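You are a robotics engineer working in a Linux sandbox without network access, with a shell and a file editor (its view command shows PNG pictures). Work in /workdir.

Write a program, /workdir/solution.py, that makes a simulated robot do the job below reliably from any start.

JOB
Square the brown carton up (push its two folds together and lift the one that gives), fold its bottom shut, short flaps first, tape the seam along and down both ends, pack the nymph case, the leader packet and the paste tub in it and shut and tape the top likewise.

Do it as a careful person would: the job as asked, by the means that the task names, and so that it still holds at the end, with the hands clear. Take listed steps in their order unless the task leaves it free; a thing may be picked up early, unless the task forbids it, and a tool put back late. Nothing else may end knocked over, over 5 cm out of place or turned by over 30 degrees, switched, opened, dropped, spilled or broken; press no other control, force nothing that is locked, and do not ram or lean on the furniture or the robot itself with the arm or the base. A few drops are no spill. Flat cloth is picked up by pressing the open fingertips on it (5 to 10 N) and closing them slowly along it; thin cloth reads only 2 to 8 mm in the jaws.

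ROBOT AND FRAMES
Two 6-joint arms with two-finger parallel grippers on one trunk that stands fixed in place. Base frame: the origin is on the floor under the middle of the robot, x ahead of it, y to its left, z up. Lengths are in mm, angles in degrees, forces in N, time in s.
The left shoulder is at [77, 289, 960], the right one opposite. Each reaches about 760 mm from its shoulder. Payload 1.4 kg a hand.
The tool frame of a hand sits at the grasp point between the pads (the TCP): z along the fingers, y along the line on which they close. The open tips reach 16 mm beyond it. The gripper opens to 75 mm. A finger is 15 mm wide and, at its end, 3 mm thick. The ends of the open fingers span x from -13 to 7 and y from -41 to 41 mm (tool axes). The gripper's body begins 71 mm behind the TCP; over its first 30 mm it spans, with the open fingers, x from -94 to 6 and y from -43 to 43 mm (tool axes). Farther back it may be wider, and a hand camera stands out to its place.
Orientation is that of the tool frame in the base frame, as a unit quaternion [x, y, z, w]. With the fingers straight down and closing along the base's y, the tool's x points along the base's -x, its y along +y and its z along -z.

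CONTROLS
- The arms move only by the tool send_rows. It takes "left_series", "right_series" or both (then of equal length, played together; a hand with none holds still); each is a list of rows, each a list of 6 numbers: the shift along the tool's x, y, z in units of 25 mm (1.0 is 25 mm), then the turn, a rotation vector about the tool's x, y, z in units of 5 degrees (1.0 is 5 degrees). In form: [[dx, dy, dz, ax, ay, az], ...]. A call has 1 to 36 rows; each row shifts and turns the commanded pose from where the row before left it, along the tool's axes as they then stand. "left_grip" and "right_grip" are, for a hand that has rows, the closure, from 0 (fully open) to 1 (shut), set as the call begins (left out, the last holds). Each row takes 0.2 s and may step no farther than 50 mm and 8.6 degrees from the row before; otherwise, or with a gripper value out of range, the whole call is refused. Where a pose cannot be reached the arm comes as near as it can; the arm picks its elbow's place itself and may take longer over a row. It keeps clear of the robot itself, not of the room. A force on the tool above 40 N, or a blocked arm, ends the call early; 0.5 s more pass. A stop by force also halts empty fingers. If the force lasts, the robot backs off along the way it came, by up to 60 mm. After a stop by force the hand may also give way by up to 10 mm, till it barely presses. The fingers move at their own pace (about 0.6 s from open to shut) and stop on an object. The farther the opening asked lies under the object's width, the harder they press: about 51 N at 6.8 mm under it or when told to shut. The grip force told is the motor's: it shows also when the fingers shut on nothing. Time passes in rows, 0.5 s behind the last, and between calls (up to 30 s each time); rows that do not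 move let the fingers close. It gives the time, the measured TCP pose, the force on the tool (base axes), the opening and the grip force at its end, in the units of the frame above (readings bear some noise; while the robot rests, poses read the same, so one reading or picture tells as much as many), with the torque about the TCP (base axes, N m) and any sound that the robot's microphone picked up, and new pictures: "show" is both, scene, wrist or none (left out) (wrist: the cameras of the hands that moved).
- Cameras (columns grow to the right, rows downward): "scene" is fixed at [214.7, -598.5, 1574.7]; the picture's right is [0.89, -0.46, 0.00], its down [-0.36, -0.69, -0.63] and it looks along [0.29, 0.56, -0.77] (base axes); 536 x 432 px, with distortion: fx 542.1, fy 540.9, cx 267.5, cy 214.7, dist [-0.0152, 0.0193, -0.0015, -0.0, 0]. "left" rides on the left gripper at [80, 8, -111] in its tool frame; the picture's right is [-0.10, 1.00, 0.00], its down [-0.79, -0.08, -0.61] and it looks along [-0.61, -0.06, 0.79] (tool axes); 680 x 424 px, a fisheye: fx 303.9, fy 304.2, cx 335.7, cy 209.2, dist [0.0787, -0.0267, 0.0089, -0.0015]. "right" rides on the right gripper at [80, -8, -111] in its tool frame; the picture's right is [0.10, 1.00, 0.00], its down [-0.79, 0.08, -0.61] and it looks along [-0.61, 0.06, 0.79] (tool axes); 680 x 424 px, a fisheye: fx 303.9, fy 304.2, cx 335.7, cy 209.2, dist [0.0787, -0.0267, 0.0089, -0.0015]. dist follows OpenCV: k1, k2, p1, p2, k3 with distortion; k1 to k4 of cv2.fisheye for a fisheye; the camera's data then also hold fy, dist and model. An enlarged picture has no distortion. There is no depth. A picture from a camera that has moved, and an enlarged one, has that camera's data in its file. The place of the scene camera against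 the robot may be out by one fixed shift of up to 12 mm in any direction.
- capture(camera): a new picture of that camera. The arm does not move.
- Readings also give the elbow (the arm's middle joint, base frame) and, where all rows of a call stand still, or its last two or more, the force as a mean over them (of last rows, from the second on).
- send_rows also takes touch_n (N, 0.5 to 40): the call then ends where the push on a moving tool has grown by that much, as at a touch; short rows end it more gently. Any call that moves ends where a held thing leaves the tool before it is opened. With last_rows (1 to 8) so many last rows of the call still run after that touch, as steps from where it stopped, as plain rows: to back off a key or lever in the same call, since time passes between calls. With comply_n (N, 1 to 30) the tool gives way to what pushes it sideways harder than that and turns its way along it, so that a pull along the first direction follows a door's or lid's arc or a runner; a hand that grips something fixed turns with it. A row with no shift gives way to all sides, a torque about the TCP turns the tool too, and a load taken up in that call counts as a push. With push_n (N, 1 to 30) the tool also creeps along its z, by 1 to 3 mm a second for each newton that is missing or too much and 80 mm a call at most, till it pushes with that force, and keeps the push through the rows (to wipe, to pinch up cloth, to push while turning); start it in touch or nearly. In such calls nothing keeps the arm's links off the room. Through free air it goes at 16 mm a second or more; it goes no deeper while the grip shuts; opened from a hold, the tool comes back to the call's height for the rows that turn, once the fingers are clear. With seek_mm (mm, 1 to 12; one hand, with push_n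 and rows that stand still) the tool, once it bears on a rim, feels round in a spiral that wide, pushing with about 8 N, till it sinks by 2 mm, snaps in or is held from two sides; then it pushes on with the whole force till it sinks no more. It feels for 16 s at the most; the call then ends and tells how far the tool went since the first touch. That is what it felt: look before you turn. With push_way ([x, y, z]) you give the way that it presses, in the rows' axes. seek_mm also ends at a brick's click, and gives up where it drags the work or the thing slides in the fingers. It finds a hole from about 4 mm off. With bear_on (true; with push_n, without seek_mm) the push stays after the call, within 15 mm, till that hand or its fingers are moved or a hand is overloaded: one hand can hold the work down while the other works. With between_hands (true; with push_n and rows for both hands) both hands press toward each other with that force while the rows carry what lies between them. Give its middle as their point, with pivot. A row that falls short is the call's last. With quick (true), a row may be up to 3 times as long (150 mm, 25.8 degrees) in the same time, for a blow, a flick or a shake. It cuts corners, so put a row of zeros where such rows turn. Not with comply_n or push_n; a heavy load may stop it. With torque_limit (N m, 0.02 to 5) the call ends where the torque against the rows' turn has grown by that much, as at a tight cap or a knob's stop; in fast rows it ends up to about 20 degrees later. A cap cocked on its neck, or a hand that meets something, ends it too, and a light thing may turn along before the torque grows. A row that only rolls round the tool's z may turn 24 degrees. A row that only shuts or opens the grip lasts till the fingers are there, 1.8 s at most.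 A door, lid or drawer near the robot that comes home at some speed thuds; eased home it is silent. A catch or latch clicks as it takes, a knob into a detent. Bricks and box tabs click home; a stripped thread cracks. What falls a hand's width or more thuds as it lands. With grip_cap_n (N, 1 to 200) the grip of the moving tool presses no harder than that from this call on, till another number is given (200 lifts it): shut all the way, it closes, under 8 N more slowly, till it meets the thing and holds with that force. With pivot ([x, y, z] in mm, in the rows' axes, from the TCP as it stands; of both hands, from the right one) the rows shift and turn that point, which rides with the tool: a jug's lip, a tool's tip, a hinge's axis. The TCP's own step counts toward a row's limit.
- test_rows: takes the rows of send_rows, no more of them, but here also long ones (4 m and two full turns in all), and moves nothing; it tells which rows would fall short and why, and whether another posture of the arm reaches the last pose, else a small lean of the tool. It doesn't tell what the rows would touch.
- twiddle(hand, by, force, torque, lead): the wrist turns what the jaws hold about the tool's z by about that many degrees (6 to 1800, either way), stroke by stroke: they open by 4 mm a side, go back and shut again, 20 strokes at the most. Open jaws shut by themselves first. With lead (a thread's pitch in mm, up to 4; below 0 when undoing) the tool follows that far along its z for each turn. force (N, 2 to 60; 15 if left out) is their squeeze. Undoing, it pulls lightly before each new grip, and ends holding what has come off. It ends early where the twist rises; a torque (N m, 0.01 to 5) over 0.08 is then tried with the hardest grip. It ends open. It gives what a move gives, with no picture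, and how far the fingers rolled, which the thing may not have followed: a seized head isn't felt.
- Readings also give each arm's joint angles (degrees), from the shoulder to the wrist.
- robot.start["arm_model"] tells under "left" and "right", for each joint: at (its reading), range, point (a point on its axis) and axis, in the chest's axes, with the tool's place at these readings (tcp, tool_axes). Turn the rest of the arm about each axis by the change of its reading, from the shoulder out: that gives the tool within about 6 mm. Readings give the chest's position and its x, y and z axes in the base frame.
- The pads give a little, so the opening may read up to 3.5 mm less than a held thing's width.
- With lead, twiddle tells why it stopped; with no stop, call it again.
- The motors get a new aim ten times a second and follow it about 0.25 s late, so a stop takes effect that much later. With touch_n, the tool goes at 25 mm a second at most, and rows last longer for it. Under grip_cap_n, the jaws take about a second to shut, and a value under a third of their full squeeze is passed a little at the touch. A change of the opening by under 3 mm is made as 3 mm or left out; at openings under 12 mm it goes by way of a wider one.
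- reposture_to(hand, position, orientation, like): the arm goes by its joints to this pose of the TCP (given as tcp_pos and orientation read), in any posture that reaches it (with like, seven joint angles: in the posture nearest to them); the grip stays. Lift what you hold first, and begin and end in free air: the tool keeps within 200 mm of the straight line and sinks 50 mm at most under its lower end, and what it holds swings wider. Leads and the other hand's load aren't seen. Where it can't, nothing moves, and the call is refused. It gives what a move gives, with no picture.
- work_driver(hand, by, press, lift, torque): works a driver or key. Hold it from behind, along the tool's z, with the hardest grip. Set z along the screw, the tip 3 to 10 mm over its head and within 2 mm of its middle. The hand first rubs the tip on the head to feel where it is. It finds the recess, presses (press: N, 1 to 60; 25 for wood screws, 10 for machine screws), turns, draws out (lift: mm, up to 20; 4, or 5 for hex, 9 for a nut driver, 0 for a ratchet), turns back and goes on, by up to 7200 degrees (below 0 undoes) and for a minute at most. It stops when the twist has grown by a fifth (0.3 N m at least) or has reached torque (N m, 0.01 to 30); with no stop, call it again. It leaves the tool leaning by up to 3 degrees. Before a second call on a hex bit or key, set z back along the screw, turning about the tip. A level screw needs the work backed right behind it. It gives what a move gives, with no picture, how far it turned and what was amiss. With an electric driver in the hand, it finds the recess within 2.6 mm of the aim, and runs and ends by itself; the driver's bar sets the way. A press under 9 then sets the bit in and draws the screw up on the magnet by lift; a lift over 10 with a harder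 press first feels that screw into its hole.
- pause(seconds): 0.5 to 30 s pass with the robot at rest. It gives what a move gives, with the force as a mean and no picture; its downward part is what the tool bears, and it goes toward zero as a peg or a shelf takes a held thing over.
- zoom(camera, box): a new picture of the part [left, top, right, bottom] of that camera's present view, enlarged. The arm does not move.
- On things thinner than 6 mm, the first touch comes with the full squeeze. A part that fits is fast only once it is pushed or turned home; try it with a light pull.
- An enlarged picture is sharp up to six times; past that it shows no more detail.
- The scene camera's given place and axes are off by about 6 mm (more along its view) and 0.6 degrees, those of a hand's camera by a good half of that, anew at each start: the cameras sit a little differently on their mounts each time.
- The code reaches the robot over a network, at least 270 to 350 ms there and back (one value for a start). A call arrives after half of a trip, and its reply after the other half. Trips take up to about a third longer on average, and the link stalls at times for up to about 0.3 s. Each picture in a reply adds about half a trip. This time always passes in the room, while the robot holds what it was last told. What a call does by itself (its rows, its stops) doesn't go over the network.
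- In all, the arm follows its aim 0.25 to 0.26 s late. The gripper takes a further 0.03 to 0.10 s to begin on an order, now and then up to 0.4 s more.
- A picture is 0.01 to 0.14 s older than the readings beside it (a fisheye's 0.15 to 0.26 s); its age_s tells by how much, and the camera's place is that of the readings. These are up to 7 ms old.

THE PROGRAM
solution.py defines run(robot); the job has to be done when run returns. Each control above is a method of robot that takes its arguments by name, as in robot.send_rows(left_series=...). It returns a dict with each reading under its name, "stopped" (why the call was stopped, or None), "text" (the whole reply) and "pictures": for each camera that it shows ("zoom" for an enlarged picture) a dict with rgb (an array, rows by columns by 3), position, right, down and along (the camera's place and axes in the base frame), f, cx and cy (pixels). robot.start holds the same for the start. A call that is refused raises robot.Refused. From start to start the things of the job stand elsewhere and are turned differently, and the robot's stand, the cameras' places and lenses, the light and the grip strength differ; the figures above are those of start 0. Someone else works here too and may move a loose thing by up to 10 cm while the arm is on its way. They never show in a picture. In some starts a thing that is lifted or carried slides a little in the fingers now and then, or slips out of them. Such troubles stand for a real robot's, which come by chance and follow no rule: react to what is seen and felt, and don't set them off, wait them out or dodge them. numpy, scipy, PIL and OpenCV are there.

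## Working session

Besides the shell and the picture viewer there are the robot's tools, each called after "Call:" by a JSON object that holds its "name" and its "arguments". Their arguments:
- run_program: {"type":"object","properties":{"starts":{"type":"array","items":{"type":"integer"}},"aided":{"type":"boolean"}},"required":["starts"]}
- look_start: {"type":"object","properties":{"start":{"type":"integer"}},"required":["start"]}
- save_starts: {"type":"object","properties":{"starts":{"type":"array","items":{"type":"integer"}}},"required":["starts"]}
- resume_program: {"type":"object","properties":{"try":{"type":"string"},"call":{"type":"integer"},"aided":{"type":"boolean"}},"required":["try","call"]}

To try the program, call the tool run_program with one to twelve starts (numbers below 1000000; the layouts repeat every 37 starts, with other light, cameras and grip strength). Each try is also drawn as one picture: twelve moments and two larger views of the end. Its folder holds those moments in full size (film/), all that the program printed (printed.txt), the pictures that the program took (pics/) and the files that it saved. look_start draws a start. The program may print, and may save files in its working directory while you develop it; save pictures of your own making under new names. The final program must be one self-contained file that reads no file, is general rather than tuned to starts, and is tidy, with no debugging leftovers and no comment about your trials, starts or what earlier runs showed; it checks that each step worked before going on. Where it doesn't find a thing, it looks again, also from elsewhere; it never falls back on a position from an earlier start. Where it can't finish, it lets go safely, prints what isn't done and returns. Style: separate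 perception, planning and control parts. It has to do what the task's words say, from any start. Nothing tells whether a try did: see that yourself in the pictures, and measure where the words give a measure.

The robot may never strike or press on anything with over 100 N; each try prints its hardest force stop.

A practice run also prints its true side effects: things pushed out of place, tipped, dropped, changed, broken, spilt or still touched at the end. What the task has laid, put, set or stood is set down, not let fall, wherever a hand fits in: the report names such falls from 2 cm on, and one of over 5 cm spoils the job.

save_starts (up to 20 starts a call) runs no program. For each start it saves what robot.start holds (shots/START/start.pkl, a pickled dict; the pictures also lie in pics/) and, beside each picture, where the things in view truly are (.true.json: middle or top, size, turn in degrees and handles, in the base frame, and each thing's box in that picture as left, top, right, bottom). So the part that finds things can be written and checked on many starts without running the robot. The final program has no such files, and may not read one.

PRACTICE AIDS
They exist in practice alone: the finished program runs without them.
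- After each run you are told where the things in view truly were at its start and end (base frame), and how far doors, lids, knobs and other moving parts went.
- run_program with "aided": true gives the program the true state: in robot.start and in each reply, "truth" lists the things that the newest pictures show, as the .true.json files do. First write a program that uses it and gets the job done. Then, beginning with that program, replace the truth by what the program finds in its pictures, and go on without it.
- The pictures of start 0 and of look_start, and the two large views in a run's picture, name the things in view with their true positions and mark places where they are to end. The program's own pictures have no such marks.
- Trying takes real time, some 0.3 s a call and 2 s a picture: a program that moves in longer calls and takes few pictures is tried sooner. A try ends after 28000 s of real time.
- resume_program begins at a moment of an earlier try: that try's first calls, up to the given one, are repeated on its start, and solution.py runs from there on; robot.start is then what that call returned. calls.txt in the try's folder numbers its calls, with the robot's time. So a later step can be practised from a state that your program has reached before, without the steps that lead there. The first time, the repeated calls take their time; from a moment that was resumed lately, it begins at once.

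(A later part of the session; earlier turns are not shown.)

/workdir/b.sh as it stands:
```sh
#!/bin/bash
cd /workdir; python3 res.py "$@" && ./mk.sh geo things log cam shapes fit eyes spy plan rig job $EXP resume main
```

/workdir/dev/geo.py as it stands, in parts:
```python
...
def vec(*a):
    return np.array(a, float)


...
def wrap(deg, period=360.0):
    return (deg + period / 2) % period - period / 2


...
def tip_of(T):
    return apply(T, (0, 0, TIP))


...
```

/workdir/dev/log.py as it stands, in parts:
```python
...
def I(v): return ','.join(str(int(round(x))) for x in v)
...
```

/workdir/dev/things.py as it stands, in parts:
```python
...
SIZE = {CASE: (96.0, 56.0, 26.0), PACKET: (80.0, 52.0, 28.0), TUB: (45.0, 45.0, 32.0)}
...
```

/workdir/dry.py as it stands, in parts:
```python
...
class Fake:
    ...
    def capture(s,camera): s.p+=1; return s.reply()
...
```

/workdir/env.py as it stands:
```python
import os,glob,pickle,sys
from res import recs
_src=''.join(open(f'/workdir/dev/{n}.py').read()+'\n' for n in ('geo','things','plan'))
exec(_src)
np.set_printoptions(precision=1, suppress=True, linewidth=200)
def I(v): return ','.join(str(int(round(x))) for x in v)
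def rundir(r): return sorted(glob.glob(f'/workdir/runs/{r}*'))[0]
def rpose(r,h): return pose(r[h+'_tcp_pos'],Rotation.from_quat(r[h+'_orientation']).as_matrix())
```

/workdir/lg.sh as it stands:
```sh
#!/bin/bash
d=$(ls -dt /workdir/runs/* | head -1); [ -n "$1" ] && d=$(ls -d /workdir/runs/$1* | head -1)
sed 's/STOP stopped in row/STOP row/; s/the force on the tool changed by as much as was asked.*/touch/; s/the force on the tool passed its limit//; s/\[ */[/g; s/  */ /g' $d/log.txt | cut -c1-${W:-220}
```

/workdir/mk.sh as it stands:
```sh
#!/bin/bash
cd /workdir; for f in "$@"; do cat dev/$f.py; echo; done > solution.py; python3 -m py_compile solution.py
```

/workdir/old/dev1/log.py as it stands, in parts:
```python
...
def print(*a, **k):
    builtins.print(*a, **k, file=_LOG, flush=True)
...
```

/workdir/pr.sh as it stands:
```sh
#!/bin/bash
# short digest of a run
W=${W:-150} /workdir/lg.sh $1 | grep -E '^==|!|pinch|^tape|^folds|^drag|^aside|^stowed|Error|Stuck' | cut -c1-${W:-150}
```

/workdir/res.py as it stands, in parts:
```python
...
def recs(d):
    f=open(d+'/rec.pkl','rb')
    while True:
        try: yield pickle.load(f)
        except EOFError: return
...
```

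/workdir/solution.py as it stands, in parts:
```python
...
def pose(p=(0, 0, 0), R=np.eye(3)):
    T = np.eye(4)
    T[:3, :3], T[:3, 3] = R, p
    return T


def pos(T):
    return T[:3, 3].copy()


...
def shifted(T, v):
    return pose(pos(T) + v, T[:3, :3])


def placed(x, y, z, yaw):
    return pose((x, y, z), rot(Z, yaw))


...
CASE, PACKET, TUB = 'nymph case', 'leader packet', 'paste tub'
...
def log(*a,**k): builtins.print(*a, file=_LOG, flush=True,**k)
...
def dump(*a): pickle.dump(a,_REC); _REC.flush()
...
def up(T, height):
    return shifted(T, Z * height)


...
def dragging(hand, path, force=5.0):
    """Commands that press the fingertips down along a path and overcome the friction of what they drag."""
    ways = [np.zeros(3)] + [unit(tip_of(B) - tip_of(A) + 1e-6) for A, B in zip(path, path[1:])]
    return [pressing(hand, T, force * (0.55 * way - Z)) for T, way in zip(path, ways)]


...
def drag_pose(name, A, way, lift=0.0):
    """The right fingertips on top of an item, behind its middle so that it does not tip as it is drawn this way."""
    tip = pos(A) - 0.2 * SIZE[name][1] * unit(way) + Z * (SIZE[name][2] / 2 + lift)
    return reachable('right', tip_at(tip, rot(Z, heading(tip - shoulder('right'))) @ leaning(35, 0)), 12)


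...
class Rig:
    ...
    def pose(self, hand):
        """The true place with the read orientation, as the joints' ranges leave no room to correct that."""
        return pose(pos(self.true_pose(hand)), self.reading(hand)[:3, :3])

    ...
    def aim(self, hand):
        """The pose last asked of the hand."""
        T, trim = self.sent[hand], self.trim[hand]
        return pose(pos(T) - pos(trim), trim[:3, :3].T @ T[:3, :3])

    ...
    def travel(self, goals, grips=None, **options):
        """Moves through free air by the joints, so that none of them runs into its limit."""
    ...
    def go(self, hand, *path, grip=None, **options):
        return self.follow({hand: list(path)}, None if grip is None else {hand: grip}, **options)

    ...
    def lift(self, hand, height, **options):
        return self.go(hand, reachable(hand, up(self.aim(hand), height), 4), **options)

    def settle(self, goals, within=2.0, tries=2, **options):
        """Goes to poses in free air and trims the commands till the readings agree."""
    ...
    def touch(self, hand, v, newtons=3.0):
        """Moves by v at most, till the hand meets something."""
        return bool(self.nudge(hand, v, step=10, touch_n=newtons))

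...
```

Call:
{"name": "run_program", "arguments": {"starts": [37,59,71,1,4,7,11,19], "aided": true}}

```text
start 37: the program ran to its end; ended at 1425 s after 643 calls; force stops 0; side effects: none; picture: runs/087_start37/film.png
truly, at the start (base frame, mm): brown carton middle [535.0, 80.0, 732.0], turned -90.0 degrees; nymph case middle [622.0, -329.0, 743.0], turned -147.0 degrees; brown carton inside top [495.0, 80.0, 803.0], turned -90.0 degrees; leader packet middle [481.0, -345.0, 744.0], turned 33.0 degrees; paste tub middle [418.0, -247.0, 746.0], turned 153.0 degrees; brown carton left bottom flap middle [458.0, 110.0, 738.0], turned to 0.0 degrees (shut 90.0, open 0.0); brown carton front bottom flap middle [454.0, 80.0, 732.0], turned to 0.0 degrees (shut 90.0, open 0.0); brown carton back bottom flap middle [454.0, -60.0, 741.0], turned to 0.0 degrees (shut 90.0, open 0.0); brown carton left wall middle [535.0, 110.0, 738.0], turned to 2.0 degrees (shut 90.0, open 0.0); brown carton right bottom flap middle [458.0, -90.0, 734.0], turned to -0.0 degrees (shut 90.0, open 0.0); brown carton back wall middle [535.0, -60.0, 741.0], turned to 178.0 degrees (shut 90.0, open 0.0); spool nut middle [560.0, -655.0, 775.0], turned -90.0 degrees; reel spool middle [560.0, -655.0, 759.0], turned -130.0 degrees; brown carton right wall middle [535.0, -90.0, 734.0], turned to 2.0 degrees (shut 90.0, open 0.0); scrap tray middle [560.0, -455.0, 741.0], turned -87.0 degrees; reel frame middle [566.0, -655.0, 754.0], turned -90.0 degrees
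truly, at the end (base frame, mm): brown carton middle [406.0, 80.0, 777.0], turned 29.0 degrees; scrap tray middle [560.0, -455.0, 741.0], turned -87.0 degrees; red tape gun middle [560.0, 314.0, 759.0], turned -2.0 degrees; brown carton front top flap middle [423.0, 48.0, 823.0], turned to 90.5 degrees (shut 90.0, open 0.0); brown carton left wall middle [354.0, -31.0, 777.0], turned to 87.2 degrees (shut 90.0, open 0.0); brown carton left top flap middle [384.0, -12.0, 814.0], turned to 97.7 degrees (shut 90.0, open 0.0); brown carton back top flap middle [464.0, -12.0, 823.0], turned to 90.6 degrees (shut 90.0, open 0.0)
truly, parts that move: brown carton left bottom flap turns from 90 (shut) to 0 (open) degrees: 0 at the start, 0 to 162.9 on the way, 89.7 at the end; brown carton front bottom flap turns from 90 (shut) to 0 (open) degrees: 0 at the start, -4.8 to 90.6 on the way, 90 at the end; brown carton back bottom flap turns from 90 (shut) to 0 (open) degrees: 0 at the start, -19.9 to 90.4 on the way, 90 at the end; brown carton left wall turns from 90 (shut) to 0 (open) degrees: 2 at the start, 2 to 135 on the way, 87.2 at the end; brown carton right bottom flap turns from 90 (shut) to 0 (open) degrees: -0 at the start, -0 to 149 on the way, 89.7 at the end; brown carton back wall turns from 90 (shut) to 0 (open) degrees: 178 at the start, 45 to 178 on the way, 92.8 at the end; brown carton right wall turns from 90 (shut) to 0 (open) degrees: 2 at the start, 2 to 135 on the way, 87.2 at the end; brown carton back top flap turns from 90 (shut) to 0 (open) degrees: 0 at the start, -11.8 to 90.6 on the way, 90.6 at the end

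start 59: the program ran to its end; ended at 1456 s after 636 calls; force stops 0; side effects: none; picture: runs/087_start59/film.png
truly, at the start (base frame, mm): nymph case middle [711.0, -124.0, 743.0], turned 111.0 degrees; brown carton inside top [405.0, 308.0, 803.0], turned -105.0 degrees; leader packet middle [546.0, -87.0, 744.0], turned -126.0 degrees; paste tub middle [410.0, -60.0, 746.0], turned 59.0 degrees; spool nut middle [510.0, -455.0, 775.0], turned -90.0 degrees; reel spool middle [510.0, -455.0, 759.0], turned -130.0 degrees; reel frame middle [516.0, -455.0, 754.0], turned -90.0 degrees; brown carton left bottom flap middle [377.0, 348.0, 738.0], turned to 0.0 degrees (shut 90.0, open 0.0); brown carton front bottom flap middle [365.0, 320.0, 732.0], turned to 0.0 degrees (shut 90.0, open 0.0); brown carton back bottom flap middle [328.0, 185.0, 741.0], turned to 0.0 degrees (shut 90.0, open 0.0); brown carton left wall middle [451.0, 327.0, 738.0], turned to 2.0 degrees (shut 90.0, open 0.0); scrap tray middle [510.0, -255.0, 741.0], turned -87.0 degrees; brown carton right bottom flap middle [324.0, 155.0, 734.0], turned to -0.0 degrees (shut 90.0, open 0.0); brown carton back wall middle [406.0, 163.0, 741.0], turned to 178.0 degrees (shut 90.0, open 0.0); brown carton right wall middle [398.0, 134.0, 734.0], turned to 2.0 degrees (shut 90.0, open 0.0); brown carton left top flap middle [526.0, 306.0, 738.0], turned to 0.0 degrees (shut 90.0, open 0.0)
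truly, at the end (base frame, mm): brown carton middle [370.0, 88.0, 777.0], turned 31.0 degrees; spool nut middle [510.0, -455.0, 775.0], turned -90.0 degrees; reel spool middle [510.0, -455.0, 759.0], turned -130.0 degrees; reel frame middle [516.0, -455.0, 754.0], turned -90.0 degrees; red tape gun middle [496.0, 522.0, 759.0], turned 6.0 degrees; scrap tray middle [510.0, -255.0, 741.0], turned -87.0 degrees; brown carton front top flap middle [388.0, 57.0, 823.0], turned to 90.6 degrees (shut 90.0, open 0.0); brown carton right top flap middle [467.0, 60.0, 817.0], turned to 93.1 degrees (shut 90.0, open 0.0)
truly, parts that move: brown carton left bottom flap turns from 90 (shut) to 0 (open) degrees: 0 at the start, 0 to 164.3 on the way, 89.7 at the end; brown carton front bottom flap turns from 90 (shut) to 0 (open) degrees: 0 at the start, -30 to 90.7 on the way, 90.1 at the end; brown carton back bottom flap turns from 90 (shut) to 0 (open) degrees: 0 at the start, -16.8 to 90.1 on the way, 90 at the end; brown carton left wall turns from 90 (shut) to 0 (open) degrees: 2 at the start, 2 to 135 on the way, 87.6 at the end; brown carton right bottom flap turns from 90 (shut) to 0 (open) degrees: -0 at the start, -0 to 156 on the way, 91.9 at the end; brown carton back wall turns from 90 (shut) to 0 (open) degrees: 178 at the start, 45 to 178 on the way, 92.4 at the end; brown carton right wall turns from 90 (shut) to 0 (open) degrees: 2 at the start, 2 to 135 on the way, 87.6 at the end; brown carton left top flap turns from 90 (shut) to 0 (open) degrees: 0 at the start, 0 to 167.5 on the way, 101.8 at the end

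start 71: the program ran to its end; ended at 222 s after 108 calls; force stops 0; side effects: none; picture: runs/087_start71/film.png
truly, at the start (base frame, mm): nymph case middle [733.0, -157.0, 743.0], turned -100.0 degrees; brown carton inside top [477.0, 252.0, 803.0], turned -88.0 degrees; leader packet middle [545.0, -88.0, 744.0], turned 62.0 degrees; paste tub middle [456.0, -47.0, 746.0], turned -73.0 degrees; brown carton left bottom flap middle [438.0, 280.0, 738.0], turned to 0.0 degrees (shut 90.0, open 0.0); brown carton front bottom flap middle [436.0, 250.0, 732.0], turned to 0.0 degrees (shut 90.0, open 0.0); spool nut middle [560.0, -455.0, 775.0], turned -90.0 degrees; brown carton left wall middle [516.0, 283.0, 738.0], turned to 2.0 degrees (shut 90.0, open 0.0); reel spool middle [560.0, -455.0, 759.0], turned -130.0 degrees; brown carton back bottom flap middle [441.0, 110.0, 741.0], turned to 0.0 degrees (shut 90.0, open 0.0); reel frame middle [566.0, -455.0, 754.0], turned -90.0 degrees; brown carton right bottom flap middle [447.0, 80.0, 734.0], turned to -0.0 degrees (shut 90.0, open 0.0); brown carton back wall middle [523.0, 114.0, 741.0], turned to 178.0 degrees (shut 90.0, open 0.0); brown carton left top flap middle [593.0, 287.0, 738.0], turned to 0.0 degrees (shut 90.0, open 0.0); brown carton front top flap middle [598.0, 257.0, 732.0], turned to 0.0 degrees (shut 90.0, open 0.0); brown carton right wall middle [524.0, 83.0, 734.0], turned to 2.0 degrees (shut 90.0, open 0.0)
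truly, at the end (base frame, mm): nymph case middle [697.0, -151.0, 758.0], turned -99.0 degrees; brown carton inside top [477.0, 252.0, 803.0], turned -88.0 degrees; leader packet middle [427.0, -481.0, 744.0], turned -26.0 degrees; paste tub middle [414.0, -581.0, 746.0], turned 126.0 degrees; brown carton left bottom flap middle [438.0, 280.0, 738.0], turned to 0.0 degrees (shut 90.0, open 0.0); brown carton front bottom flap middle [436.0, 250.0, 732.0], turned to 0.0 degrees (shut 90.0, open 0.0); brown carton left wall middle [516.0, 283.0, 738.0], turned to 2.0 degrees (shut 90.0, open 0.0); spool nut middle [560.0, -455.0, 775.0], turned -90.0 degrees; reel spool middle [560.0, -455.0, 759.0], turned -130.0 degrees; reel frame middle [566.0, -455.0, 754.0], turned -90.0 degrees; brown carton back bottom flap middle [441.0, 110.0, 741.0], turned to 0.0 degrees (shut 90.0, open 0.0); scrap tray middle [560.0, -255.0, 741.0], turned -87.0 degrees; brown carton left top flap middle [593.0, 287.0, 738.0], turned to 0.0 degrees (shut 90.0, open 0.0); red tape gun middle [569.0, 525.0, 759.0], turned -9.0 degrees
truly, parts that move: brown carton left bottom flap turns from 90 (shut) to 0 (open) degrees: 0 at the start, 0 to 0 on the way, 0 at the end; brown carton front bottom flap turns from 90 (shut) to 0 (open) degrees: 0 at the start, 0 to 0 on the way, 0 at the end; brown carton left wall turns from 90 (shut) to 0 (open) degrees: 2 at the start, 2 to 2 on the way, 2 at the end; brown carton back bottom flap turns from 90 (shut) to 0 (open) degrees: 0 at the start, 0 to 0 on the way, 0 at the end; brown carton right bottom flap turns from 90 (shut) to 0 (open) degrees: -0 at the start, -0 to -0 on the way, -0 at the end; brown carton back wall turns from 90 (shut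) to 0 (open) degrees: 178 at the start, 178 to 178 on the way, 178 at the end; brown carton left top flap turns from 90 (shut) to 0 (open) degrees: 0 at the start, 0 to 0 on the way, 0 at the end; brown carton front top flap turns from 90 (shut) to 0 (open) degrees: 0 at the start, 0 to 0 on the way, 0 at the end
failed make room for the carton the nymph case is not to be seen

start 1: the program ran to its end; ended at 1855 s after 807 calls; force stops 0; side effects: none; picture: runs/087_start1/film.png
truly, at the start (base frame, mm): brown carton middle [502.0, 208.0, 732.0], turned -94.0 degrees; nymph case middle [491.0, -242.0, 743.0], turned -171.0 degrees; brown carton inside top [462.0, 210.0, 803.0], turned -94.0 degrees; leader packet middle [419.0, -133.0, 744.0], turned -95.0 degrees; paste tub middle [541.0, -152.0, 746.0], turned 124.0 degrees; brown carton left bottom flap middle [426.0, 243.0, 738.0], turned to 0.0 degrees (shut 90.0, open 0.0); brown carton front bottom flap middle [421.0, 213.0, 732.0], turned to 0.0 degrees (shut 90.0, open 0.0); spool nut middle [510.0, -555.0, 775.0], turned -90.0 degrees; reel spool middle [510.0, -555.0, 759.0], turned -130.0 degrees; brown carton back bottom flap middle [412.0, 73.0, 741.0], turned to 0.0 degrees (shut 90.0, open 0.0); brown carton left wall middle [504.0, 238.0, 738.0], turned to 2.0 degrees (shut 90.0, open 0.0); reel frame middle [516.0, -555.0, 754.0], turned -90.0 degrees; brown carton right bottom flap middle [414.0, 43.0, 734.0], turned to -0.0 degrees (shut 90.0, open 0.0); scrap tray middle [510.0, -355.0, 741.0], turned -87.0 degrees; brown carton back wall middle [493.0, 68.0, 741.0], turned to 178.0 degrees (shut 90.0, open 0.0); brown carton right wall middle [491.0,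 38.0, 734.0], turned to 2.0 degrees (shut 90.0, open 0.0)
truly, at the end (base frame, mm): brown carton middle [396.0, 60.0, 777.0], turned 24.0 degrees; red tape gun middle [450.0, 424.0, 759.0], turned -61.0 degrees; scrap tray middle [510.0, -355.0, 741.0], turned -87.0 degrees; spool nut middle [510.0, -555.0, 775.0], turned -90.0 degrees; reel spool middle [510.0, -555.0, 759.0], turned -130.0 degrees; reel frame middle [516.0, -555.0, 754.0], turned -90.0 degrees; brown carton left top flap middle [364.0, -32.0, 810.0], turned to 104.2 degrees (shut 90.0, open 0.0); brown carton left wall middle [333.0, -47.0, 777.0], turned to 88.8 degrees (shut 90.0, open 0.0); brown carton back top flap middle [442.0, -38.0, 823.0], turned to 89.4 degrees (shut 90.0, open 0.0); brown carton back wall middle [456.0, -71.0, 777.0], turned to 91.2 degrees (shut 90.0, open 0.0)
truly, parts that move: brown carton left bottom flap turns from 90 (shut) to 0 (open) degrees: 0 at the start, 0 to 167.6 on the way, 98.5 at the end; brown carton front bottom flap turns from 90 (shut) to 0 (open) degrees: 0 at the start, -30.9 to 90.7 on the way, 90 at the end; brown carton back bottom flap turns from 90 (shut) to 0 (open) degrees: 0 at the start, -19.3 to 90.5 on the way, 90 at the end; brown carton left wall turns from 90 (shut) to 0 (open) degrees: 2 at the start, 2 to 135 on the way, 88.8 at the end; brown carton right bottom flap turns from 90 (shut) to 0 (open) degrees: -0 at the start, -0 to 153.3 on the way, 89.7 at the end; brown carton back wall turns from 90 (shut) to 0 (open) degrees: 178 at the start, 45 to 178 on the way, 91.2 at the end; brown carton right wall turns from 90 (shut) to 0 (open) degrees: 2 at the start, 2 to 135 on the way, 88.8 at the end; brown carton left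 top flap turns from 90 (shut) to 0 (open) degrees: 0 at the start, -1.6 to 172 on the way, 104.2 at the end
failed shut and tape the top the tape does not hold the seam

start 4: the program ran to its end; ended at 51 s after 24 calls; force stops 0; side effects: none; picture: runs/087_start4/film.png
truly, at the start (base frame, mm): brown carton middle [385.0, 180.0, 732.0], turned -90.0 degrees; nymph case middle [525.0, -198.0, 743.0], turned -67.0 degrees; brown carton inside top [345.0, 180.0, 803.0], turned -90.0 degrees; leader packet middle [388.0, -249.0, 744.0], turned -156.0 degrees; paste tub middle [273.0, -220.0, 746.0], turned 48.0 degrees; brown carton right bottom flap middle [308.0, 10.0, 734.0], turned to -0.0 degrees (shut 90.0, open 0.0); brown carton back bottom flap middle [304.0, 40.0, 741.0], turned to 0.0 degrees (shut 90.0, open 0.0); brown carton back wall middle [385.0, 40.0, 741.0], turned to 178.0 degrees (shut 90.0, open 0.0); brown carton front bottom flap middle [304.0, 180.0, 732.0], turned to 0.0 degrees (shut 90.0, open 0.0); brown carton left bottom flap middle [308.0, 210.0, 738.0], turned to 0.0 degrees (shut 90.0, open 0.0); brown carton back top flap middle [466.0, 40.0, 741.0], turned to 0.0 degrees (shut 90.0, open 0.0); brown carton left wall middle [385.0, 210.0, 738.0], turned to 2.0 degrees (shut 90.0, open 0.0); brown carton left top flap middle [462.0, 210.0, 738.0], turned to 0.0 degrees (shut 90.0, open 0.0); brown carton front top flap middle [466.0, 180.0, 732.0], turned to 0.0 degrees (shut 90.0, open 0.0); scrap tray middle [410.0, -355.0, 741.0], turned -87.0 degrees; carton leaflet middle [649.0, 110.0, 863.0], turned -90.0 degrees
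truly, at the end (base frame, mm): brown carton middle [385.0, 180.0, 732.0], turned -90.0 degrees; nymph case middle [525.0, -198.0, 743.0], turned -67.0 degrees; brown carton inside top [345.0, 180.0, 803.0], turned -90.0 degrees; leader packet middle [388.0, -249.0, 744.0], turned -156.0 degrees; paste tub middle [273.0, -220.0, 746.0], turned 48.0 degrees; red tape gun middle [404.0, 415.0, 759.0], turned 0.0 degrees; scrap tray middle [410.0, -355.0, 741.0], turned -87.0 degrees; spool nut middle [410.0, -555.0, 775.0], turned -90.0 degrees; brown carton left bottom flap middle [308.0, 210.0, 738.0], turned to 0.0 degrees (shut 90.0, open 0.0); reel spool middle [410.0, -555.0, 759.0], turned -130.0 degrees; brown carton left wall middle [385.0, 210.0, 738.0], turned to 2.0 degrees (shut 90.0, open 0.0); brown carton front bottom flap middle [304.0, 180.0, 732.0], turned to 0.0 degrees (shut 90.0, open 0.0); reel frame middle [416.0, -555.0, 754.0], turned -90.0 degrees; brown carton left top flap middle [462.0, 210.0, 738.0], turned to 0.0 degrees (shut 90.0, open 0.0); brown carton front top flap middle [466.0, 180.0, 732.0], turned to 0.0 degrees (shut 90.0, open 0.0)
truly, parts that move: brown carton right bottom flap turns from 90 (shut) to 0 (open) degrees: -0 at the start, -0 to -0 on the way, -0 at the end; brown carton back bottom flap turns from 90 (shut) to 0 (open) degrees: 0 at the start, 0 to 0 on the way, 0 at the end; brown carton back wall turns from 90 (shut) to 0 (open) degrees: 178 at the start, 178 to 178 on the way, 178 at the end; brown carton front bottom flap turns from 90 (shut) to 0 (open) degrees: 0 at the start, 0 to 0 on the way, 0 at the end; brown carton left bottom flap turns from 90 (shut) to 0 (open) degrees: 0 at the start, 0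 to 0 on the way, 0 at the end; brown carton back top flap turns from 90 (shut) to 0 (open) degrees: 0 at the start, 0 to 0 on the way, 0 at the end; brown carton left wall turns from 90 (shut) to 0 (open) degrees: 2 at the start, 2 to 2 on the way, 2 at the end; brown carton left top flap turns from 90 (shut) to 0 (open) degrees: 0 at the start, 0 to 0 on the way, 0 at the end
failed make room for the carton the leader packet is not to be seen

start 7: the program ran to its end; ended at 1247 s after 539 calls; force stops 0; side effects: none; picture: runs/087_start7/film.png
truly, at the start (base frame, mm): nymph case middle [559.0, -158.0, 743.0], turned 158.0 degrees; brown carton inside top [303.0, 231.0, 803.0], turned -102.0 degrees; leader packet middle [422.0, -140.0, 744.0], turned -155.0 degrees; paste tub middle [310.0, -161.0, 746.0], turned -160.0 degrees; spool nut middle [410.0, -505.0, 775.0], turned -90.0 degrees; reel spool middle [410.0, -505.0, 759.0], turned -130.0 degrees; brown carton left wall middle [348.0, 253.0, 738.0], turned to 2.0 degrees (shut 90.0, open 0.0); reel frame middle [416.0, -505.0, 754.0], turned -90.0 degrees; brown carton left top flap middle [424.0, 237.0, 738.0], turned to 0.0 degrees (shut 90.0, open 0.0); brown carton front top flap middle [421.0, 207.0, 732.0], turned to 0.0 degrees (shut 90.0, open 0.0); brown carton left bottom flap middle [272.0, 268.0, 738.0], turned to 0.0 degrees (shut 90.0, open 0.0); brown carton front bottom flap middle [262.0, 240.0, 732.0], turned to 0.0 degrees (shut 90.0, open 0.0); scrap tray middle [410.0, -305.0, 741.0], turned -87.0 degrees; brown carton back wall middle [313.0, 86.0, 741.0], turned to 178.0 degrees (shut 90.0, open 0.0); brown carton back top flap middle [393.0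, 70.0, 741.0], turned to 0.0 degrees (shut 90.0, open 0.0); red tape gun middle [376.0, 464.0, 759.0], turned 4.0 degrees
truly, at the end (base frame, mm): brown carton middle [312.0, 129.0, 777.0], turned 41.0 degrees; spool nut middle [410.0, -505.0, 775.0], turned -90.0 degrees; red tape gun middle [375.0, 465.0, 759.0], turned 2.0 degrees; scrap tray middle [410.0, -305.0, 741.0], turned -87.0 degrees; reel spool middle [410.0, -505.0, 759.0], turned -130.0 degrees; reel frame middle [416.0, -505.0, 754.0], turned -90.0 degrees; brown carton front top flap middle [336.0, 102.0, 823.0], turned to 90.7 degrees (shut 90.0, open 0.0); brown carton right top flap middle [412.0, 118.0, 814.0], turned to 97.9 degrees (shut 90.0, open 0.0); brown carton right wall middle [438.0, 142.0, 777.0], turned to 87.8 degrees (shut 90.0, open 0.0); brown carton back top flap middle [387.0, 50.0, 823.0], turned to 90.6 degrees (shut 90.0, open 0.0); brown carton left top flap middle [310.0, 33.0, 812.0], turned to 102.1 degrees (shut 90.0, open 0.0); brown carton front bottom flap middle [336.0, 102.0, 732.0], turned to 90.0 degrees (shut 90.0, open 0.0); brook reel leaflet middle [649.0, -505.0, 863.0], turned -90.0 degrees
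truly, parts that move: brown carton left wall turns from 90 (shut) to 0 (open) degrees: 2 at the start, 2 to 135 on the way, 87.8 at the end; brown carton left top flap turns from 90 (shut) to 0 (open) degrees: 0 at the start, 0 to 167.9 on the way, 102.1 at the end; brown carton front top flap turns from 90 (shut) to 0 (open) degrees: 0 at the start, -10.8 to 90.8 on the way, 90.7 at the end; brown carton left bottom flap turns from 90 (shut) to 0 (open) degrees: 0 at the start, 0 to 163.7 on the way, 92.2 at the end; brown carton front bottom flap turns from 90 (shut) to 0 (open) degrees: 0 at the start, -8.6 to 90.7 on the way, 90 at the end; brown carton back wall turns from 90 (shut) to 0 (open) degrees: 178 at the start, 45 to 178 on the way, 92.2 at the end; brown carton back top flap turns from 90 (shut) to 0 (open) degrees: 0 at the start, -11.1 to 90.6 on the way, 90.6 at the end; brown carton back bottom flap turns from 90 (shut) to 0 (open) degrees: 0 at the start, -18.7 to 90.5 on the way, 90 at the end

start 11: the program ran to its end; ended at 1243 s after 486 calls; force stops 0; side effects: none; picture: runs/087_start11/film.png
truly, at the start (base frame, mm): brown carton middle [390.0, 297.0, 732.0], turned -80.0 degrees; nymph case middle [524.0, 7.0, 743.0], turned 94.0 degrees; brown carton inside top [351.0, 290.0, 803.0], turned -80.0 degrees; leader packet middle [388.0, -159.0, 744.0], turned 59.0 degrees; paste tub middle [369.0, -15.0, 746.0], turned 108.0 degrees; spool nut middle [510.0, -455.0, 775.0], turned -90.0 degrees; reel spool middle [510.0, -455.0, 759.0], turned -130.0 degrees; reel frame middle [516.0, -455.0, 754.0], turned -90.0 degrees; scrap tray middle [510.0, -255.0, 741.0], turned -87.0 degrees; brown carton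 left bottom flap middle [309.0, 314.0, 738.0], turned to 0.0 degrees (shut 90.0, open 0.0); brown carton front bottom flap middle [310.0, 283.0, 732.0], turned to 0.0 degrees (shut 90.0, open 0.0); brown carton back bottom flap middle [334.0, 145.0, 741.0], turned to 0.0 degrees (shut 90.0, open 0.0); brown carton left wall middle [385.0, 327.0, 738.0], turned to 2.0 degrees (shut 90.0, open 0.0); brown carton back wall middle [415.0, 159.0, 741.0], turned to 178.0 degrees (shut 90.0, open 0.0); brown carton right bottom flap middle [344.0, 116.0, 734.0], turned to -0.0 degrees (shut 90.0, open 0.0); brown carton right wall middle [420.0, 130.0, 734.0], turned to 2.0 degrees (shut 90.0, open 0.0)
truly, at the end (base frame, mm): brown carton middle [400.0, 50.0, 846.0], turned -148.0 degrees; nymph case middle [407.0, -358.0, 743.0], turned -9.0 degrees; brown carton inside top [438.0, -10.0, 886.0], turned -148.0 degrees; leader packet middle [401.0, -453.0, 744.0], turned -28.0 degrees; paste tub middle [409.0, -585.0, 746.0], turned 25.0 degrees; red tape gun middle [444.0, 415.0, 759.0], turned -64.0 degrees; brown carton front bottom flap middle [382.0, 80.0, 883.0], turned to -103.1 degrees (shut 90.0, open 0.0); spool nut middle [511.0, -456.0, 775.0], turned -89.0 degrees; reel spool middle [511.0, -456.0, 759.0], turned -130.0 degrees; brown carton right wall middle [352.0, -65.0, 846.0], turned to 90.0 degrees (shut 90.0, open 0.0); reel frame middle [518.0, -456.0, 754.0], turned -89.0 degrees; brown carton right bottom flap middle [382.0, -45.0, 885.0], turned to 95.4 degrees (shut 90.0, open 0.0); scrap tray middle [511.0, -257.0, 741.0], turned -86.0 degrees; brown carton back bottom flap middle [461.0, -47.0, 913.0], turned to 53.4 degrees (shut 90.0,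 open 0.0); brown carton back wall middle [476.0, -72.0, 846.0], turned to 90.0 degrees (shut 90.0, open 0.0); brown carton right top flap middle [351.0, -65.0, 769.0], turned to -0.7 degrees (shut 90.0, open 0.0)
truly, parts that move: brown carton left bottom flap turns from 90 (shut) to 0 (open) degrees: 0 at the start, 0 to 158.9 on the way, 96.5 at the end; brown carton front bottom flap turns from 90 (shut) to 0 (open) degrees: 0 at the start, -170 to 0.4 on the way, -103.1 at the end; brown carton back bottom flap turns from 90 (shut) to 0 (open) degrees: 0 at the start, -17.8 to 90.7 on the way, 53.4 at the end; brown carton left wall turns from 90 (shut) to 0 (open) degrees: 2 at the start, 2 to 135 on the way, 90 at the end; brown carton back wall turns from 90 (shut) to 0 (open) degrees: 178 at the start, 45 to 178 on the way, 90 at the end; brown carton right bottom flap turns from 90 (shut) to 0 (open) degrees: -0 at the start, -0 to 158.6 on the way, 95.4 at the end; brown carton right wall turns from 90 (shut) to 0 (open) degrees: 2 at the start, 2 to 135 on the way, 90 at the end; brown carton left top flap turns from 90 (shut) to 0 (open) degrees: 0 at the start, 0 to 3.5 on the way, 0.1 at the end
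failed shut and tape the bottom the tape does not hold the seam

start 19: the program ran to its end; ended at 1037 s after 395 calls; force stops 0; side effects: none; picture: runs/087_start19/film.png
truly, at the start (base frame, mm): brown carton middle [535.0, 130.0, 732.0], turned -90.0 degrees; nymph case middle [444.0, -172.0, 743.0], turned -100.0 degrees; brown carton inside top [495.0, 130.0, 803.0], turned -90.0 degrees; leader packet middle [559.0, -257.0, 744.0], turned 84.0 degrees; paste tub middle [560.0, -153.0, 746.0], turned 114.0 degrees; brown carton left bottom flap middle [458.0, 160.0, 738.0], turned to 0.0 degrees (shut 90.0, open 0.0); brown carton front bottom flap middle [454.0, 130.0, 732.0], turned to 0.0 degrees (shut 90.0, open 0.0); brown carton left wall middle [535.0, 160.0, 738.0], turned to 2.0 degrees (shut 90.0, open 0.0); brown carton back bottom flap middle [454.0, -10.0, 741.0], turned to 0.0 degrees (shut 90.0, open 0.0); brown carton right bottom flap middle [458.0, -40.0, 734.0], turned to -0.0 degrees (shut 90.0, open 0.0); brown carton back wall middle [535.0, -10.0, 741.0], turned to 178.0 degrees (shut 90.0, open 0.0); brown carton left top flap middle [612.0, 160.0, 738.0], turned to 0.0 degrees (shut 90.0, open 0.0); brown carton front top flap middle [616.0, 130.0, 732.0], turned to 0.0 degrees (shut 90.0, open 0.0); red tape gun middle [554.0, 365.0, 759.0], turned 0.0 degrees; brown carton back top flap middle [616.0, -10.0, 741.0], turned to 0.0 degrees (shut 90.0, open 0.0); scrap tray middle [560.0, -405.0, 741.0], turned -87.0 degrees
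truly, at the end (base frame, mm): brown carton middle [446.0, 50.0, 846.0], turned -152.0 degrees; nymph case middle [440.0, -545.0, 743.0], turned 147.0 degrees; brown carton inside top [480.0, -13.0, 886.0], turned -152.0 degrees; leader packet middle [559.0, -257.0, 744.0], turned 84.0 degrees; paste tub middle [419.0, -415.0, 746.0], turned -19.0 degrees; red tape gun middle [510.0, 410.0, 759.0], turned -64.0 degrees; brown carton front bottom flap middle [430.0, 82.0, 885.0], turned to -100.7 degrees (shut 90.0, open 0.0); brown carton right wall middle [388.0, -62.0, 846.0], turned to 87.9 degrees (shut 90.0, open 0.0); brown carton right bottom flap middle [420.0, -46.0, 887.0], turned to 91.9 degrees (shut 90.0, open 0.0); brown carton back bottom flap middle [496.0, -53.0, 914.0], turned to 52.8 degrees (shut 90.0, open 0.0); brown carton back wall middle [509.0, -79.0, 846.0], turned to 92.1 degrees (shut 90.0, open 0.0); scrap tray middle [560.0, -405.0, 741.0], turned -87.0 degrees; brown carton right top flap middle [388.0, -62.0, 769.0], turned to -0.2 degrees (shut 90.0, open 0.0); brown carton front top flap middle [444.0, 55.0, 765.0], turned to -9.2 degrees (shut 90.0, open 0.0)
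truly, parts that move: brown carton left bottom flap turns from 90 (shut) to 0 (open) degrees: 0 at the start, 0 to 167.1 on the way, 101.1 at the end; brown carton front bottom flap turns from 90 (shut) to 0 (open) degrees: 0 at the start, -170 to 1.1 on the way, -100.7 at the end; brown carton left wall turns from 90 (shut) to 0 (open) degrees: 2 at the start, 2 to 135 on the way, 87.9 at the end; brown carton back bottom flap turns from 90 (shut) to 0 (open) degrees: 0 at the start, -15.9 to 90.4 on the way, 52.8 at the end; brown carton right bottom flap turns from 90 (shut) to 0 (open) degrees: -0 at the start, -0.1 to 152.1 on the way, 91.9 at the end; brown carton back wall turns from 90 (shut) to 0 (open) degrees: 178 at the start, 45 to 178 on the way, 92.1 at the end; brown carton left top flap turns from 90 (shut) to 0 (open) degrees: 0 at the start, -2.5 to 5.2 on the way, -0.5 at the end; brown carton front top flap turns from 90 (shut) to 0 (open) degrees: 0 at the start, -22.9 to 1.2 on the way, -9.2 at the end
failed shut and tape the bottom the long flaps do not fold in
```

```bash
cd /workdir; for r in 71 4; do echo "--- $r"; W=130 ./pr.sh 087_start$r | head -14; done; W=150 ./lg.sh 087_start71 | awk '/^drag nymph/{p=1} p' | head -9 | cut -c1-140; W=150 ./lg.sh 087_start4 | grep 'find v0 leader'
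```

```text
--- 71
== 0 make room for the carton
 > find v0 nymph None! [227 0.59 0.09] [0 0.00 0.00] [7 0.50 0.00]
tape ground 345.0 680.0 0,1,0,3,1,-1,2 0,0,0,3,2,-3,-2
aside paste tub 459,-46,746 yaw0 410,-583,746 yaw-159 30
drag leader packet 548,-86,744 -73,-32,0 61
drag leader packet 587,-127,744 -100,-6,0 53
aside leader packet 485,-136,744 yaw44 425,-486,744 yaw-27 30
drag nymph case 739,-157,743 -133,43,0 42
 > find v23 nymph 715,-149,743 yaw89 err 18,2 8 !BAD [210 0.89 0.56] [-12 0.33 0.27] [67 0.51 0.43]
 > find v24 nymph None! [-18 0.35 0.26] [202 0.77 0.39] [10 0.42 0.26]
 > find v25 nymph None! [132 0.64 0.45] [64 0.50 0.45] [5 0.46 0.31]
 > find v26 nymph None! [51 0.68 0.07] [0 0.00 0.00] [37 0.71 0.06]
 > find v29 nymph None! [172 0.75 0.48] [27 0.57 0.26] [10 0.36 0.36]
!! ~~~~~~~~~~~~^^^^^^
--- 4
== 0 make room for the carton
 > find v0 leader None! [547 0.97 0.38] [293 0.78 0.34] [427 0.97 0.33]
 > find v0 leader None! [1205 0.99 0.41] [1204 0.99 0.41] [1205 0.99 0.41]
!! Traceback (most recent call last):
 raise Stuck(f'the {missing[0]} is not to be seen')
<run_path>.Stuck: the leader packet is not to be seen
drag nymph case 739,-157,743 -133,43,0 42
#161 drag_nearer r 739,-168,813 d3,-5,-12 r0,0,1 F-6,-1,0 w0 m19 
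#162 drag_nearer r 744,-167,772 d7,-4,-8 r0,0,0 F-2,0,1 w0 m20 
#163 drag_nearer r 738,-163,773 d1,0,-7 r0,0,0 F5,2,-1 w0 m25 
#165 drag_nearer r 742,-161,773 d5,2,-7 r0,-2,0 F3,0,0 w0 m25 touch 
#170 drag_nearer r 580,-127,750 d-3,-5,-10 r-1,1,-1 F4,1,-1 w0 m61 
#172 drag_nearer r 585,-126,859 d5,1,-8 r1,-1,0 F-1,0,-1 w0 m62 
#175 watch r 475,-180,925 d5,-1,-5 r0,-1,-2 F3,2,1 w75 m45 
 > find v23 nymph 715,-149,743 yaw89 err 18,2 8 !BAD [210 0.89 0.56] [-12 0.33 0.27] [67 0.51 0.43]
 > find v0 leader None! [547 0.97 0.38] [293 0.78 0.34] [427 0.97 0.33]
 > find v0 leader None! [1205 0.99 0.41] [1204 0.99 0.41] [1205 0.99 0.41]
```

```bash
cd /workdir; for r in 11 19; do echo "--- $r"; W=150 ./lg.sh 087_start$r | awk '/fold_shorts/{p=1} p' | grep -E 'fit_carton|fold_long|!' | head -22 | cut -c1-150; done
```

```text
--- 11
 > fit_carton v36 408,27,846 yaw30 sh5 S105,104 L-23,-5 err -2,-3 -1 f2,2,0,0,1 [979 0.90 0.96]
#502 fold_long l 376,291,999 d2,12,-7 r1,0,-1 F1,0,1 w0 m17 r 458,-79,994 d-2,4,-1 r1,1,0 F0,0,2 w0 m39 
#504 fold_long l 353,196,901 d-6,7,-1 r-1,1,-1 F0,1,1 w0 m50 
#506 fold_long l 337,115,877 d-8,6,0 r-1,1,-1 F2,0,0 w0 m44 
#507 fold_long l 346,109,877 d1,0,0 r0,-1,0 F-2,0,0 w0 m45 
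#509 fold_long l 353,94,877 d0,0,1 r0,-1,0 F-1,2,1 w0 m48 
#510 fold_long r 458,-80,981 d-1,3,0 r1,1,0 F0,0,1 w0 m42 
#511 fold_long r 461,-82,982 d1,2,0 r1,0,0 F-3,-1,0 w0 m42 
#514 fold_long r 430,-32,951 d14,-2,12 r-1,-4,0 F-1,-4,9 w0 m42 
#516 fold_long l 392,284,997 d17,5,-9 r1,-2,2 F-1,-1,0 w0 m19 
#519 fold_long r 442,-41,905 d7,3,6 r0,-4,1 F-2,0,7 w0 m33 
#527 fold_long r 445,-44,989 d2,4,-9 r0,0,1 F0,1,-2 w0 m17 
 > fit_carton v38 417,20,846 yaw30 sh3 S102,101 L-21,52 err 1,-3 -0 f0,6,5,1,1 [888 0.86 0.96]
#538 fold_long l 301,389,1033 d21,9,-2 r0,-1,0 F2,1,2 w0 m10 r 356,152,1000 d-6,-1,-4 r-1,0,2 F-2,-3,0 w0 m26 
#539 fold_long r 356,151,957 d-7,-3,-9 r-1,0,1 F2,3,0 w0 m31 
#540 fold_long r 366,159,972 d3,5,6 r2,-1,0 F-3,-4,-2 w0 m30 
#544 fold_long r 409,75,953 d11,11,17 r4,-2,0 F2,2,5 w0 m34 
#547 fold_long r 409,52,903 d6,8,19 r4,-3,1 F-2,-1,12 w0 m29 
#555 fold_long r 424,62,995 d9,1,2 r1,-2,-1 F0,1,-2 w0 m29 
 > fit_carton v40 474,-103,846 yaw26 sh3 S98,97 L-32,51 err -2,-3 -1 f0,2,1,15,0 !BAD [160 0.53 0.58] [772 0.88 0.93]
 > fit_carton v42 None! true 413,29,846 yaw30 sh3 S96,96 L-101,51 [489 0.68 0.93] [489 0.68 0.93]
 > fit_carton v44 414,28,846 yaw30 sh3 S96,96 L84,51 err 0,-1 -0 f0,0,0,185,0 !BAD [593 0.74 0.96]
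--- 19
 > fit_carton v60 447,10,846 yaw29 sh4 S104,100 L-18,-4 err -3,-6 0 f1,3,3,0,0 [1024 0.93 0.83]
#772 fold_long l 420,274,994 d3,11,-13 r1,0,-1 F-1,0,0 w0 m13 r 493,-91,996 d-2,10,1 r1,0,0 F-2,-2,-2 w0 m34 
#773 fold_long l 398,175,898 d-4,2,-4 r-1,1,-1 F0,0,2 w0 m50 
#775 fold_long l 383,97,872 d-3,4,-4 r0,0,-1 F0,1,1 w0 m55 
#776 fold_long l 386,94,873 d0,1,-4 r0,0,0 F-1,1,0 w0 m56 
#777 fold_long l 394,79,876 d0,1,-1 r0,0,0 F-2,1,0 w0 m57 
#778 fold_long r 495,-93,985 d-1,8,3 r1,0,0 F0,2,0 w0 m37 
#780 fold_long r 497,-99,980 d2,2,-2 r0,0,0 F3,4,1 w0 m38 
#783 fold_long r 470,-56,953 d16,-8,15 r-1,-5,0 F1,-2,9 w0 m39 
#785 fold_long l 429,270,996 d13,7,-11 r1,-1,2 F-2,0,0 w0 m14 
#788 fold_long r 481,-62,906 d9,1,8 r1,-2,1 F-2,-1,5 w0 m30 
#796 fold_long r 488,-61,1000 d7,5,2 r1,-1,1 F-2,-4,-1 w0 m13 
 > fit_carton v62 455,-7,846 yaw30 sh3 S105,96 L-16,48 err -2,-5 0 f1,3,4,2,-1 [990 0.96 0.82]
 > fit_carton v64 448,18,846 yaw26 sh3 S104,96 L-16,48 err -2,-6 0 f1,3,4,1,0 [948 0.94 0.83]
#830 fold_long l 295,389,1025 d15,9,-10 r0,-1,0 F2,1,0 w0 m7 r 398,145,993 d-7,-2,-17 r-1,-1,2 F-3,-4,-1 w0 m20 
#831 fold_long r 396,143,949 d-8,-4,-23 r-2,0,0 F4,5,0 w0 m31 
#832 fold_long r 411,154,977 d6,6,6 r2,-2,0 F-1,-1,0 w0 m30 
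#836 fold_long r 439,81,956 d9,20,23 r6,-3,1 F0,4,8 w0 m32 
#839 fold_long r 437,75,950 d4,33,71 r16,-6,7 F-9,3,25 w0 m25 
#848 fold_long r 455,71,996 d7,13,4 r2,-1,-1 F0,0,-1 w0 m24 
 > fit_carton v66 478,-45,846 yaw22 sh4 S102,96 L-11,47 err -3,-7 0 f2,1,4,2,-1 [963 0.97 0.83]
 > fit_carton v68 448,17,846 yaw27 sh3 S101,96 L-12,48 err -2,-7 0 f1,-1,4,1,0 [953 0.93 0.84]
```

```bash
cd /workdir; cat > dr.py <<'E'
from data import *
for n in sys.argv[1:]:
    name=None; tr={}; moves=[]; out=None
    for r in recs(rundir(n)):
        if r[0]=='view':
            for k in SIZE:
                if k in r[4]:
                    t=r[4][k]
                    if moves and k==min(tr,key=lambda q:np.linalg.norm(vec(*tr[q]['centre'])-moves[1])):
                        a=vec(*tr[k]['centre']); b=vec(*t['centre']); i=int(np.argmax([np.linalg.norm((m-moves[1])[:2])>25 for m in moves[1:]]))+1
                        print(n,k[:6],I(a[:2]),'yaw',round(tr[k]['yaw']),round(wrap(t['yaw']-tr[k]['yaw'])),'tip0',I(moves[i-1]-a),'tipmove',I((moves[i]-moves[i-1])[:2]),'tipz',round(moves[i][2]-a[2]),'moved',I(b-a),'F',I(F[i])); moves=[]
            if not moves:
                for k in SIZE:
                    if k in r[4]: tr[k]=r[4][k]
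        if r[0]=='move' and r[3]=='drag_nearer':
            if not moves: F=[]
            moves.append(tip_of(rpose(r[2],'right'))); F.append(r[2]['right_force'])
E
python3 dr.py $(cd runs; grep -l '^drag' 07[4-9]*/log.txt 08*/log.txt | cut -d/ -f1) 2>&1 | cut -c1-150
```

```text
075_start3 nymph  582,-89 yaw 87 0 tip0 2,1,21 tipmove -101,-41 tipz 4 moved -87,-36,0 F 3,1,4
075_start34 leader 545,-88 yaw 62 0 tip0 1,0,27 tipmove -42,-18 tipz 20 moved -51,-23,0 F 4,1,10
075_start34 nymph  733,-157 yaw -100 6 tip0 6,1,28 tipmove -229,14 tipz 18 moved -226,4,0 F 4,0,12
076_start0 nymph  622,-329 yaw -147 0 tip0 8,-1,24 tipmove -101,6 tipz 20 moved -102,8,0 F 4,0,8
076_start3 nymph  582,-89 yaw 87 -1 tip0 4,1,6 tipmove -90,-36 tipz 2 moved -97,-39,0 F 3,2,5
077_start0 nymph  622,-329 yaw -147 0 tip0 5,0,24 tipmove -97,4 tipz 20 moved -101,7,0 F 3,1,8
077_start3 nymph  582,-89 yaw 87 -1 tip0 4,1,7 tipmove -90,-38 tipz 2 moved -95,-39,0 F 2,1,6
078_start0 nymph  622,-329 yaw -147 0 tip0 6,0,24 tipmove -99,4 tipz 20 moved -102,7,0 F 4,0,8
078_start3 nymph  582,-89 yaw 87 0 tip0 3,1,6 tipmove -90,-38 tipz 2 moved -94,-39,0 F 3,1,6
079_start0 nymph  622,-329 yaw -147 0 tip0 8,-1,24 tipmove -102,4 tipz 20 moved -102,7,0 F 3,0,8
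079_start3 nymph  582,-89 yaw 87 0 tip0 3,1,6 tipmove -91,-36 tipz 2 moved -95,-38,0 F 3,2,6
083_start10 nymph  603,-208 yaw 153 0 tip0 9,3,20 tipmove -106,-17 tipz 17 moved -102,-15,0 F 4,2,6
086_start37 nymph  622,-329 yaw -147 -7 tip0 9,1,24 tipmove -111,-55 tipz 21 moved -105,-50,0 F 3,1,7
086_start40 nymph  582,-89 yaw 87 0 tip0 17,-2,5 tipmove -99,-39 tipz 2 moved -95,-38,0 F 2,1,5
086_start59 leader 546,-87 yaw -126 0 tip0 7,2,16 tipmove -75,-34 tipz 13 moved -75,-35,0 F 4,1,6
086_start59 nymph  711,-124 yaw 111 15 tip0 4,-2,17 tipmove -254,64 tipz 14 moved -238,61,0 F 4,0,5
086_start71 leader 545,-88 yaw 62 0 tip0 7,5,24 tipmove -76,-35 tipz 21 moved -72,-33,0 F 3,2,7
086_start71 nymph  733,-157 yaw -100 5 tip0 5,-1,32 tipmove -271,4 tipz 3 moved -198,6,15 F 1,1,-2
087_start11 nymph  524,7 yaw 94 -12 tip0 7,12,16 tipmove -35,-144 tipz 11 moved -36,-141,0 F 2,2,1
087_start19 paste  645,-206 yaw 111 4 tip0 14,-3,23 tipmove -76,30 tipz 20 moved -74,29,0 F 4,-2,8
087_start37 nymph  622,-329 yaw -147 0 tip0 21,1,24 tipmove -106,7 tipz 20 moved -101,8,0 F 3,0,7
087_start59 leader 546,-87 yaw -126 0 tip0 17,6,16 tipmove -76,-33 tipz 13 moved -71,-33,0 F 3,1,5
087_start59 nymph  711,-124 yaw 111 2 tip0 14,-2,20 tipmove -110,-1 tipz 12 moved -91,-3,0 F 3,0,8
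087_start59 nymph  620,-127 yaw 113 7 tip0 15,-6,15 tipmove -141,28 tipz 13 moved -139,23,0 F 4,0,6
087_start7 nymph  559,-158 yaw 158 0 tip0 21,6,24 tipmove -64,-18 tipz 20 moved -57,-17,0 F 3,1,7
087_start71 leader 545,-88 yaw 62 -20 tip0 13,8,15 tipmove -101,-44 tipz -6 moved 36,-41,0 F 2,0,0
087_start71 leader 581,-129 yaw 42 2 tip0 20,7,24 tipmove -102,-8 tipz 20 moved -98,-11,0 F 5,0,6
087_start71 nymph  733,-157 yaw -100 1 tip0 18,-2,30 tipmove -167,36 tipz -2 moved -36,6,15 F 4,1,-1
```

```bash
cd /workdir; cat dev/exp.py; W=150 ./lg.sh 087_start71 | grep -B4 '^drag nymph'| cut -c1-120; grep -nE '^ *[0-9]+ +1(5[0-9]|6[0-9]|7[0-2])\.' runs/087_start71/calls.txt | cut -c1-100; W=150 ./lg.sh 075_start34 | awk '/^drag nymph/{p=1} p' | head -7 | cut -c1-140
```

```text
def experiment(job):
    import re
    rig=job.rig
    R=rot(Y,-90+21)@DOWN
    def at(c): return pose(vec(*c)-R@vec(80,8,-111),R)
    for y in (-30,40,110,180,250):
        out=[]
        for x in (130,150,170,185,200,215,230):
            path=[at((240,y,990)),at((x,y,990))]+[at((x,y,z)) for z in range(960,769,-10)]
            steps=[inv(A)@B for A,B in zip([rig.sent['left']]+path,path)]
            r=rig.robot.test_rows(left_series=[np.r_[pos(S)/25,rotvec(S)/5].tolist() for S in steps])
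            m=re.search(r"row (\d+): ([^;]*); short by ([\d.]+)",r['text'])
            out.append(f"{x}:{960-10*(int(m[1])-3)+float(m[3]):.0f}({m[2][-9:]})" if m else f'{x}:ok')
            if y==110 and x==170: log(r['text'][:900])
        log(y,*out)
#152 watch r 333,-449,929 d-2,1,-6 r0,0,-1 F2,0,1 w74 m36 
 > find v21 leader 431,-486,744 yaw-28 err 4,-5 -2 [266 0.93 0.96]
#157 watch r 553,-226,912 d3,-6,-8 r0,0,-1 F-3,0,0 w74 m52 
 > find v22 nymph 739,-157,743 yaw-101 err 6,0 -1 [380 0.95 0.88]
drag nymph case 739,-157,743 -133,43,0 42
75:75 152.3 s send_rows
76:76 152.7 s capture
77:77 157.2 s send_rows
78:78 157.6 s capture
79:79 160.8 s send_rows
80:80 162.2 s send_rows
81:81 163.4 s send_rows
82:82 165.0 s send_rows
83:83 170.2 s send_rows
84:84 172.5 s send_rows
drag nymph case 733,-157,743 -240,13,0 70
#97 drag_nearer r 720,-158,826 d-1,1,-1 r-1,0,2 F0,0,2 w0 m12 
#98 drag_nearer r 722,-156,780 d1,3,-1 r0,0,1 F-5,-1,1 w0 m15 
#99 drag_nearer r 727,-158,781 d6,1,0 r0,-1,0 F5,1,0 w0 m16 
#106 drag_nearer r 501,-145,774 d42,8,20 r2,-10,-1 F4,0,12 w0 m60 
#108 drag_nearer r 482,-148,774 d41,8,20 r2,-10,-1 F4,0,10 w0 m55 
#110 drag_nearer r 491,-149,857 d6,-2,-2 r0,-2,-1 F0,1,-2 w0 m66 
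```

```bash
cd /workdir; cat > dev/exp.py <<'E'
def experiment(job):
    rig=job.rig; name=CASE; A=placed(739,-157,743,-101); v=vec(-133,43,0)
    def peek():
        r=rig.robot.capture(camera='scene'); dump('skip'); t={t['name']:t for t in r.get('truth',[])}.get(name)
        if t is None: r=rig.robot.capture(camera='right'); dump('skip'); t={t['name']:t for t in r.get('truth',[])}.get(name)
        log('   case',t and (t['centre'],t['yaw']),'tip',I(tip_of(rig.pose('right'))),'lean',round(math.degrees(math.acos(-rig.pose('right')[2,2]))))
    rig.travel({'right': drag_pose(name, A, v, 60)}, {'right': 1})
    rig.settle({'right': drag_pose(name, A, v, 15)}, tries=1)
    path=[drag_pose(name, shifted(A, t * v), v) for t in np.linspace(0, 1, 9)]
    rig.touch('right', pos(path[0]) - 8 * Z - pos(rig.aim('right'))); peek()
    path=[up(T, np.clip(rig.aim('right')[2, 3] - path[0][2, 3], -8, 8)) for T in path]
    for T in dragging('right',path): rig.go('right',T,step=10); peek()
    rig.lift('right',60)
E
EXP=exp ./b.sh 087_start71 0@157.6 1; grep -n "def experiment" solution.py
```

```text
087_start71 ['78', '157.6', 's', 'capture']
2422:def experiment(job):
```

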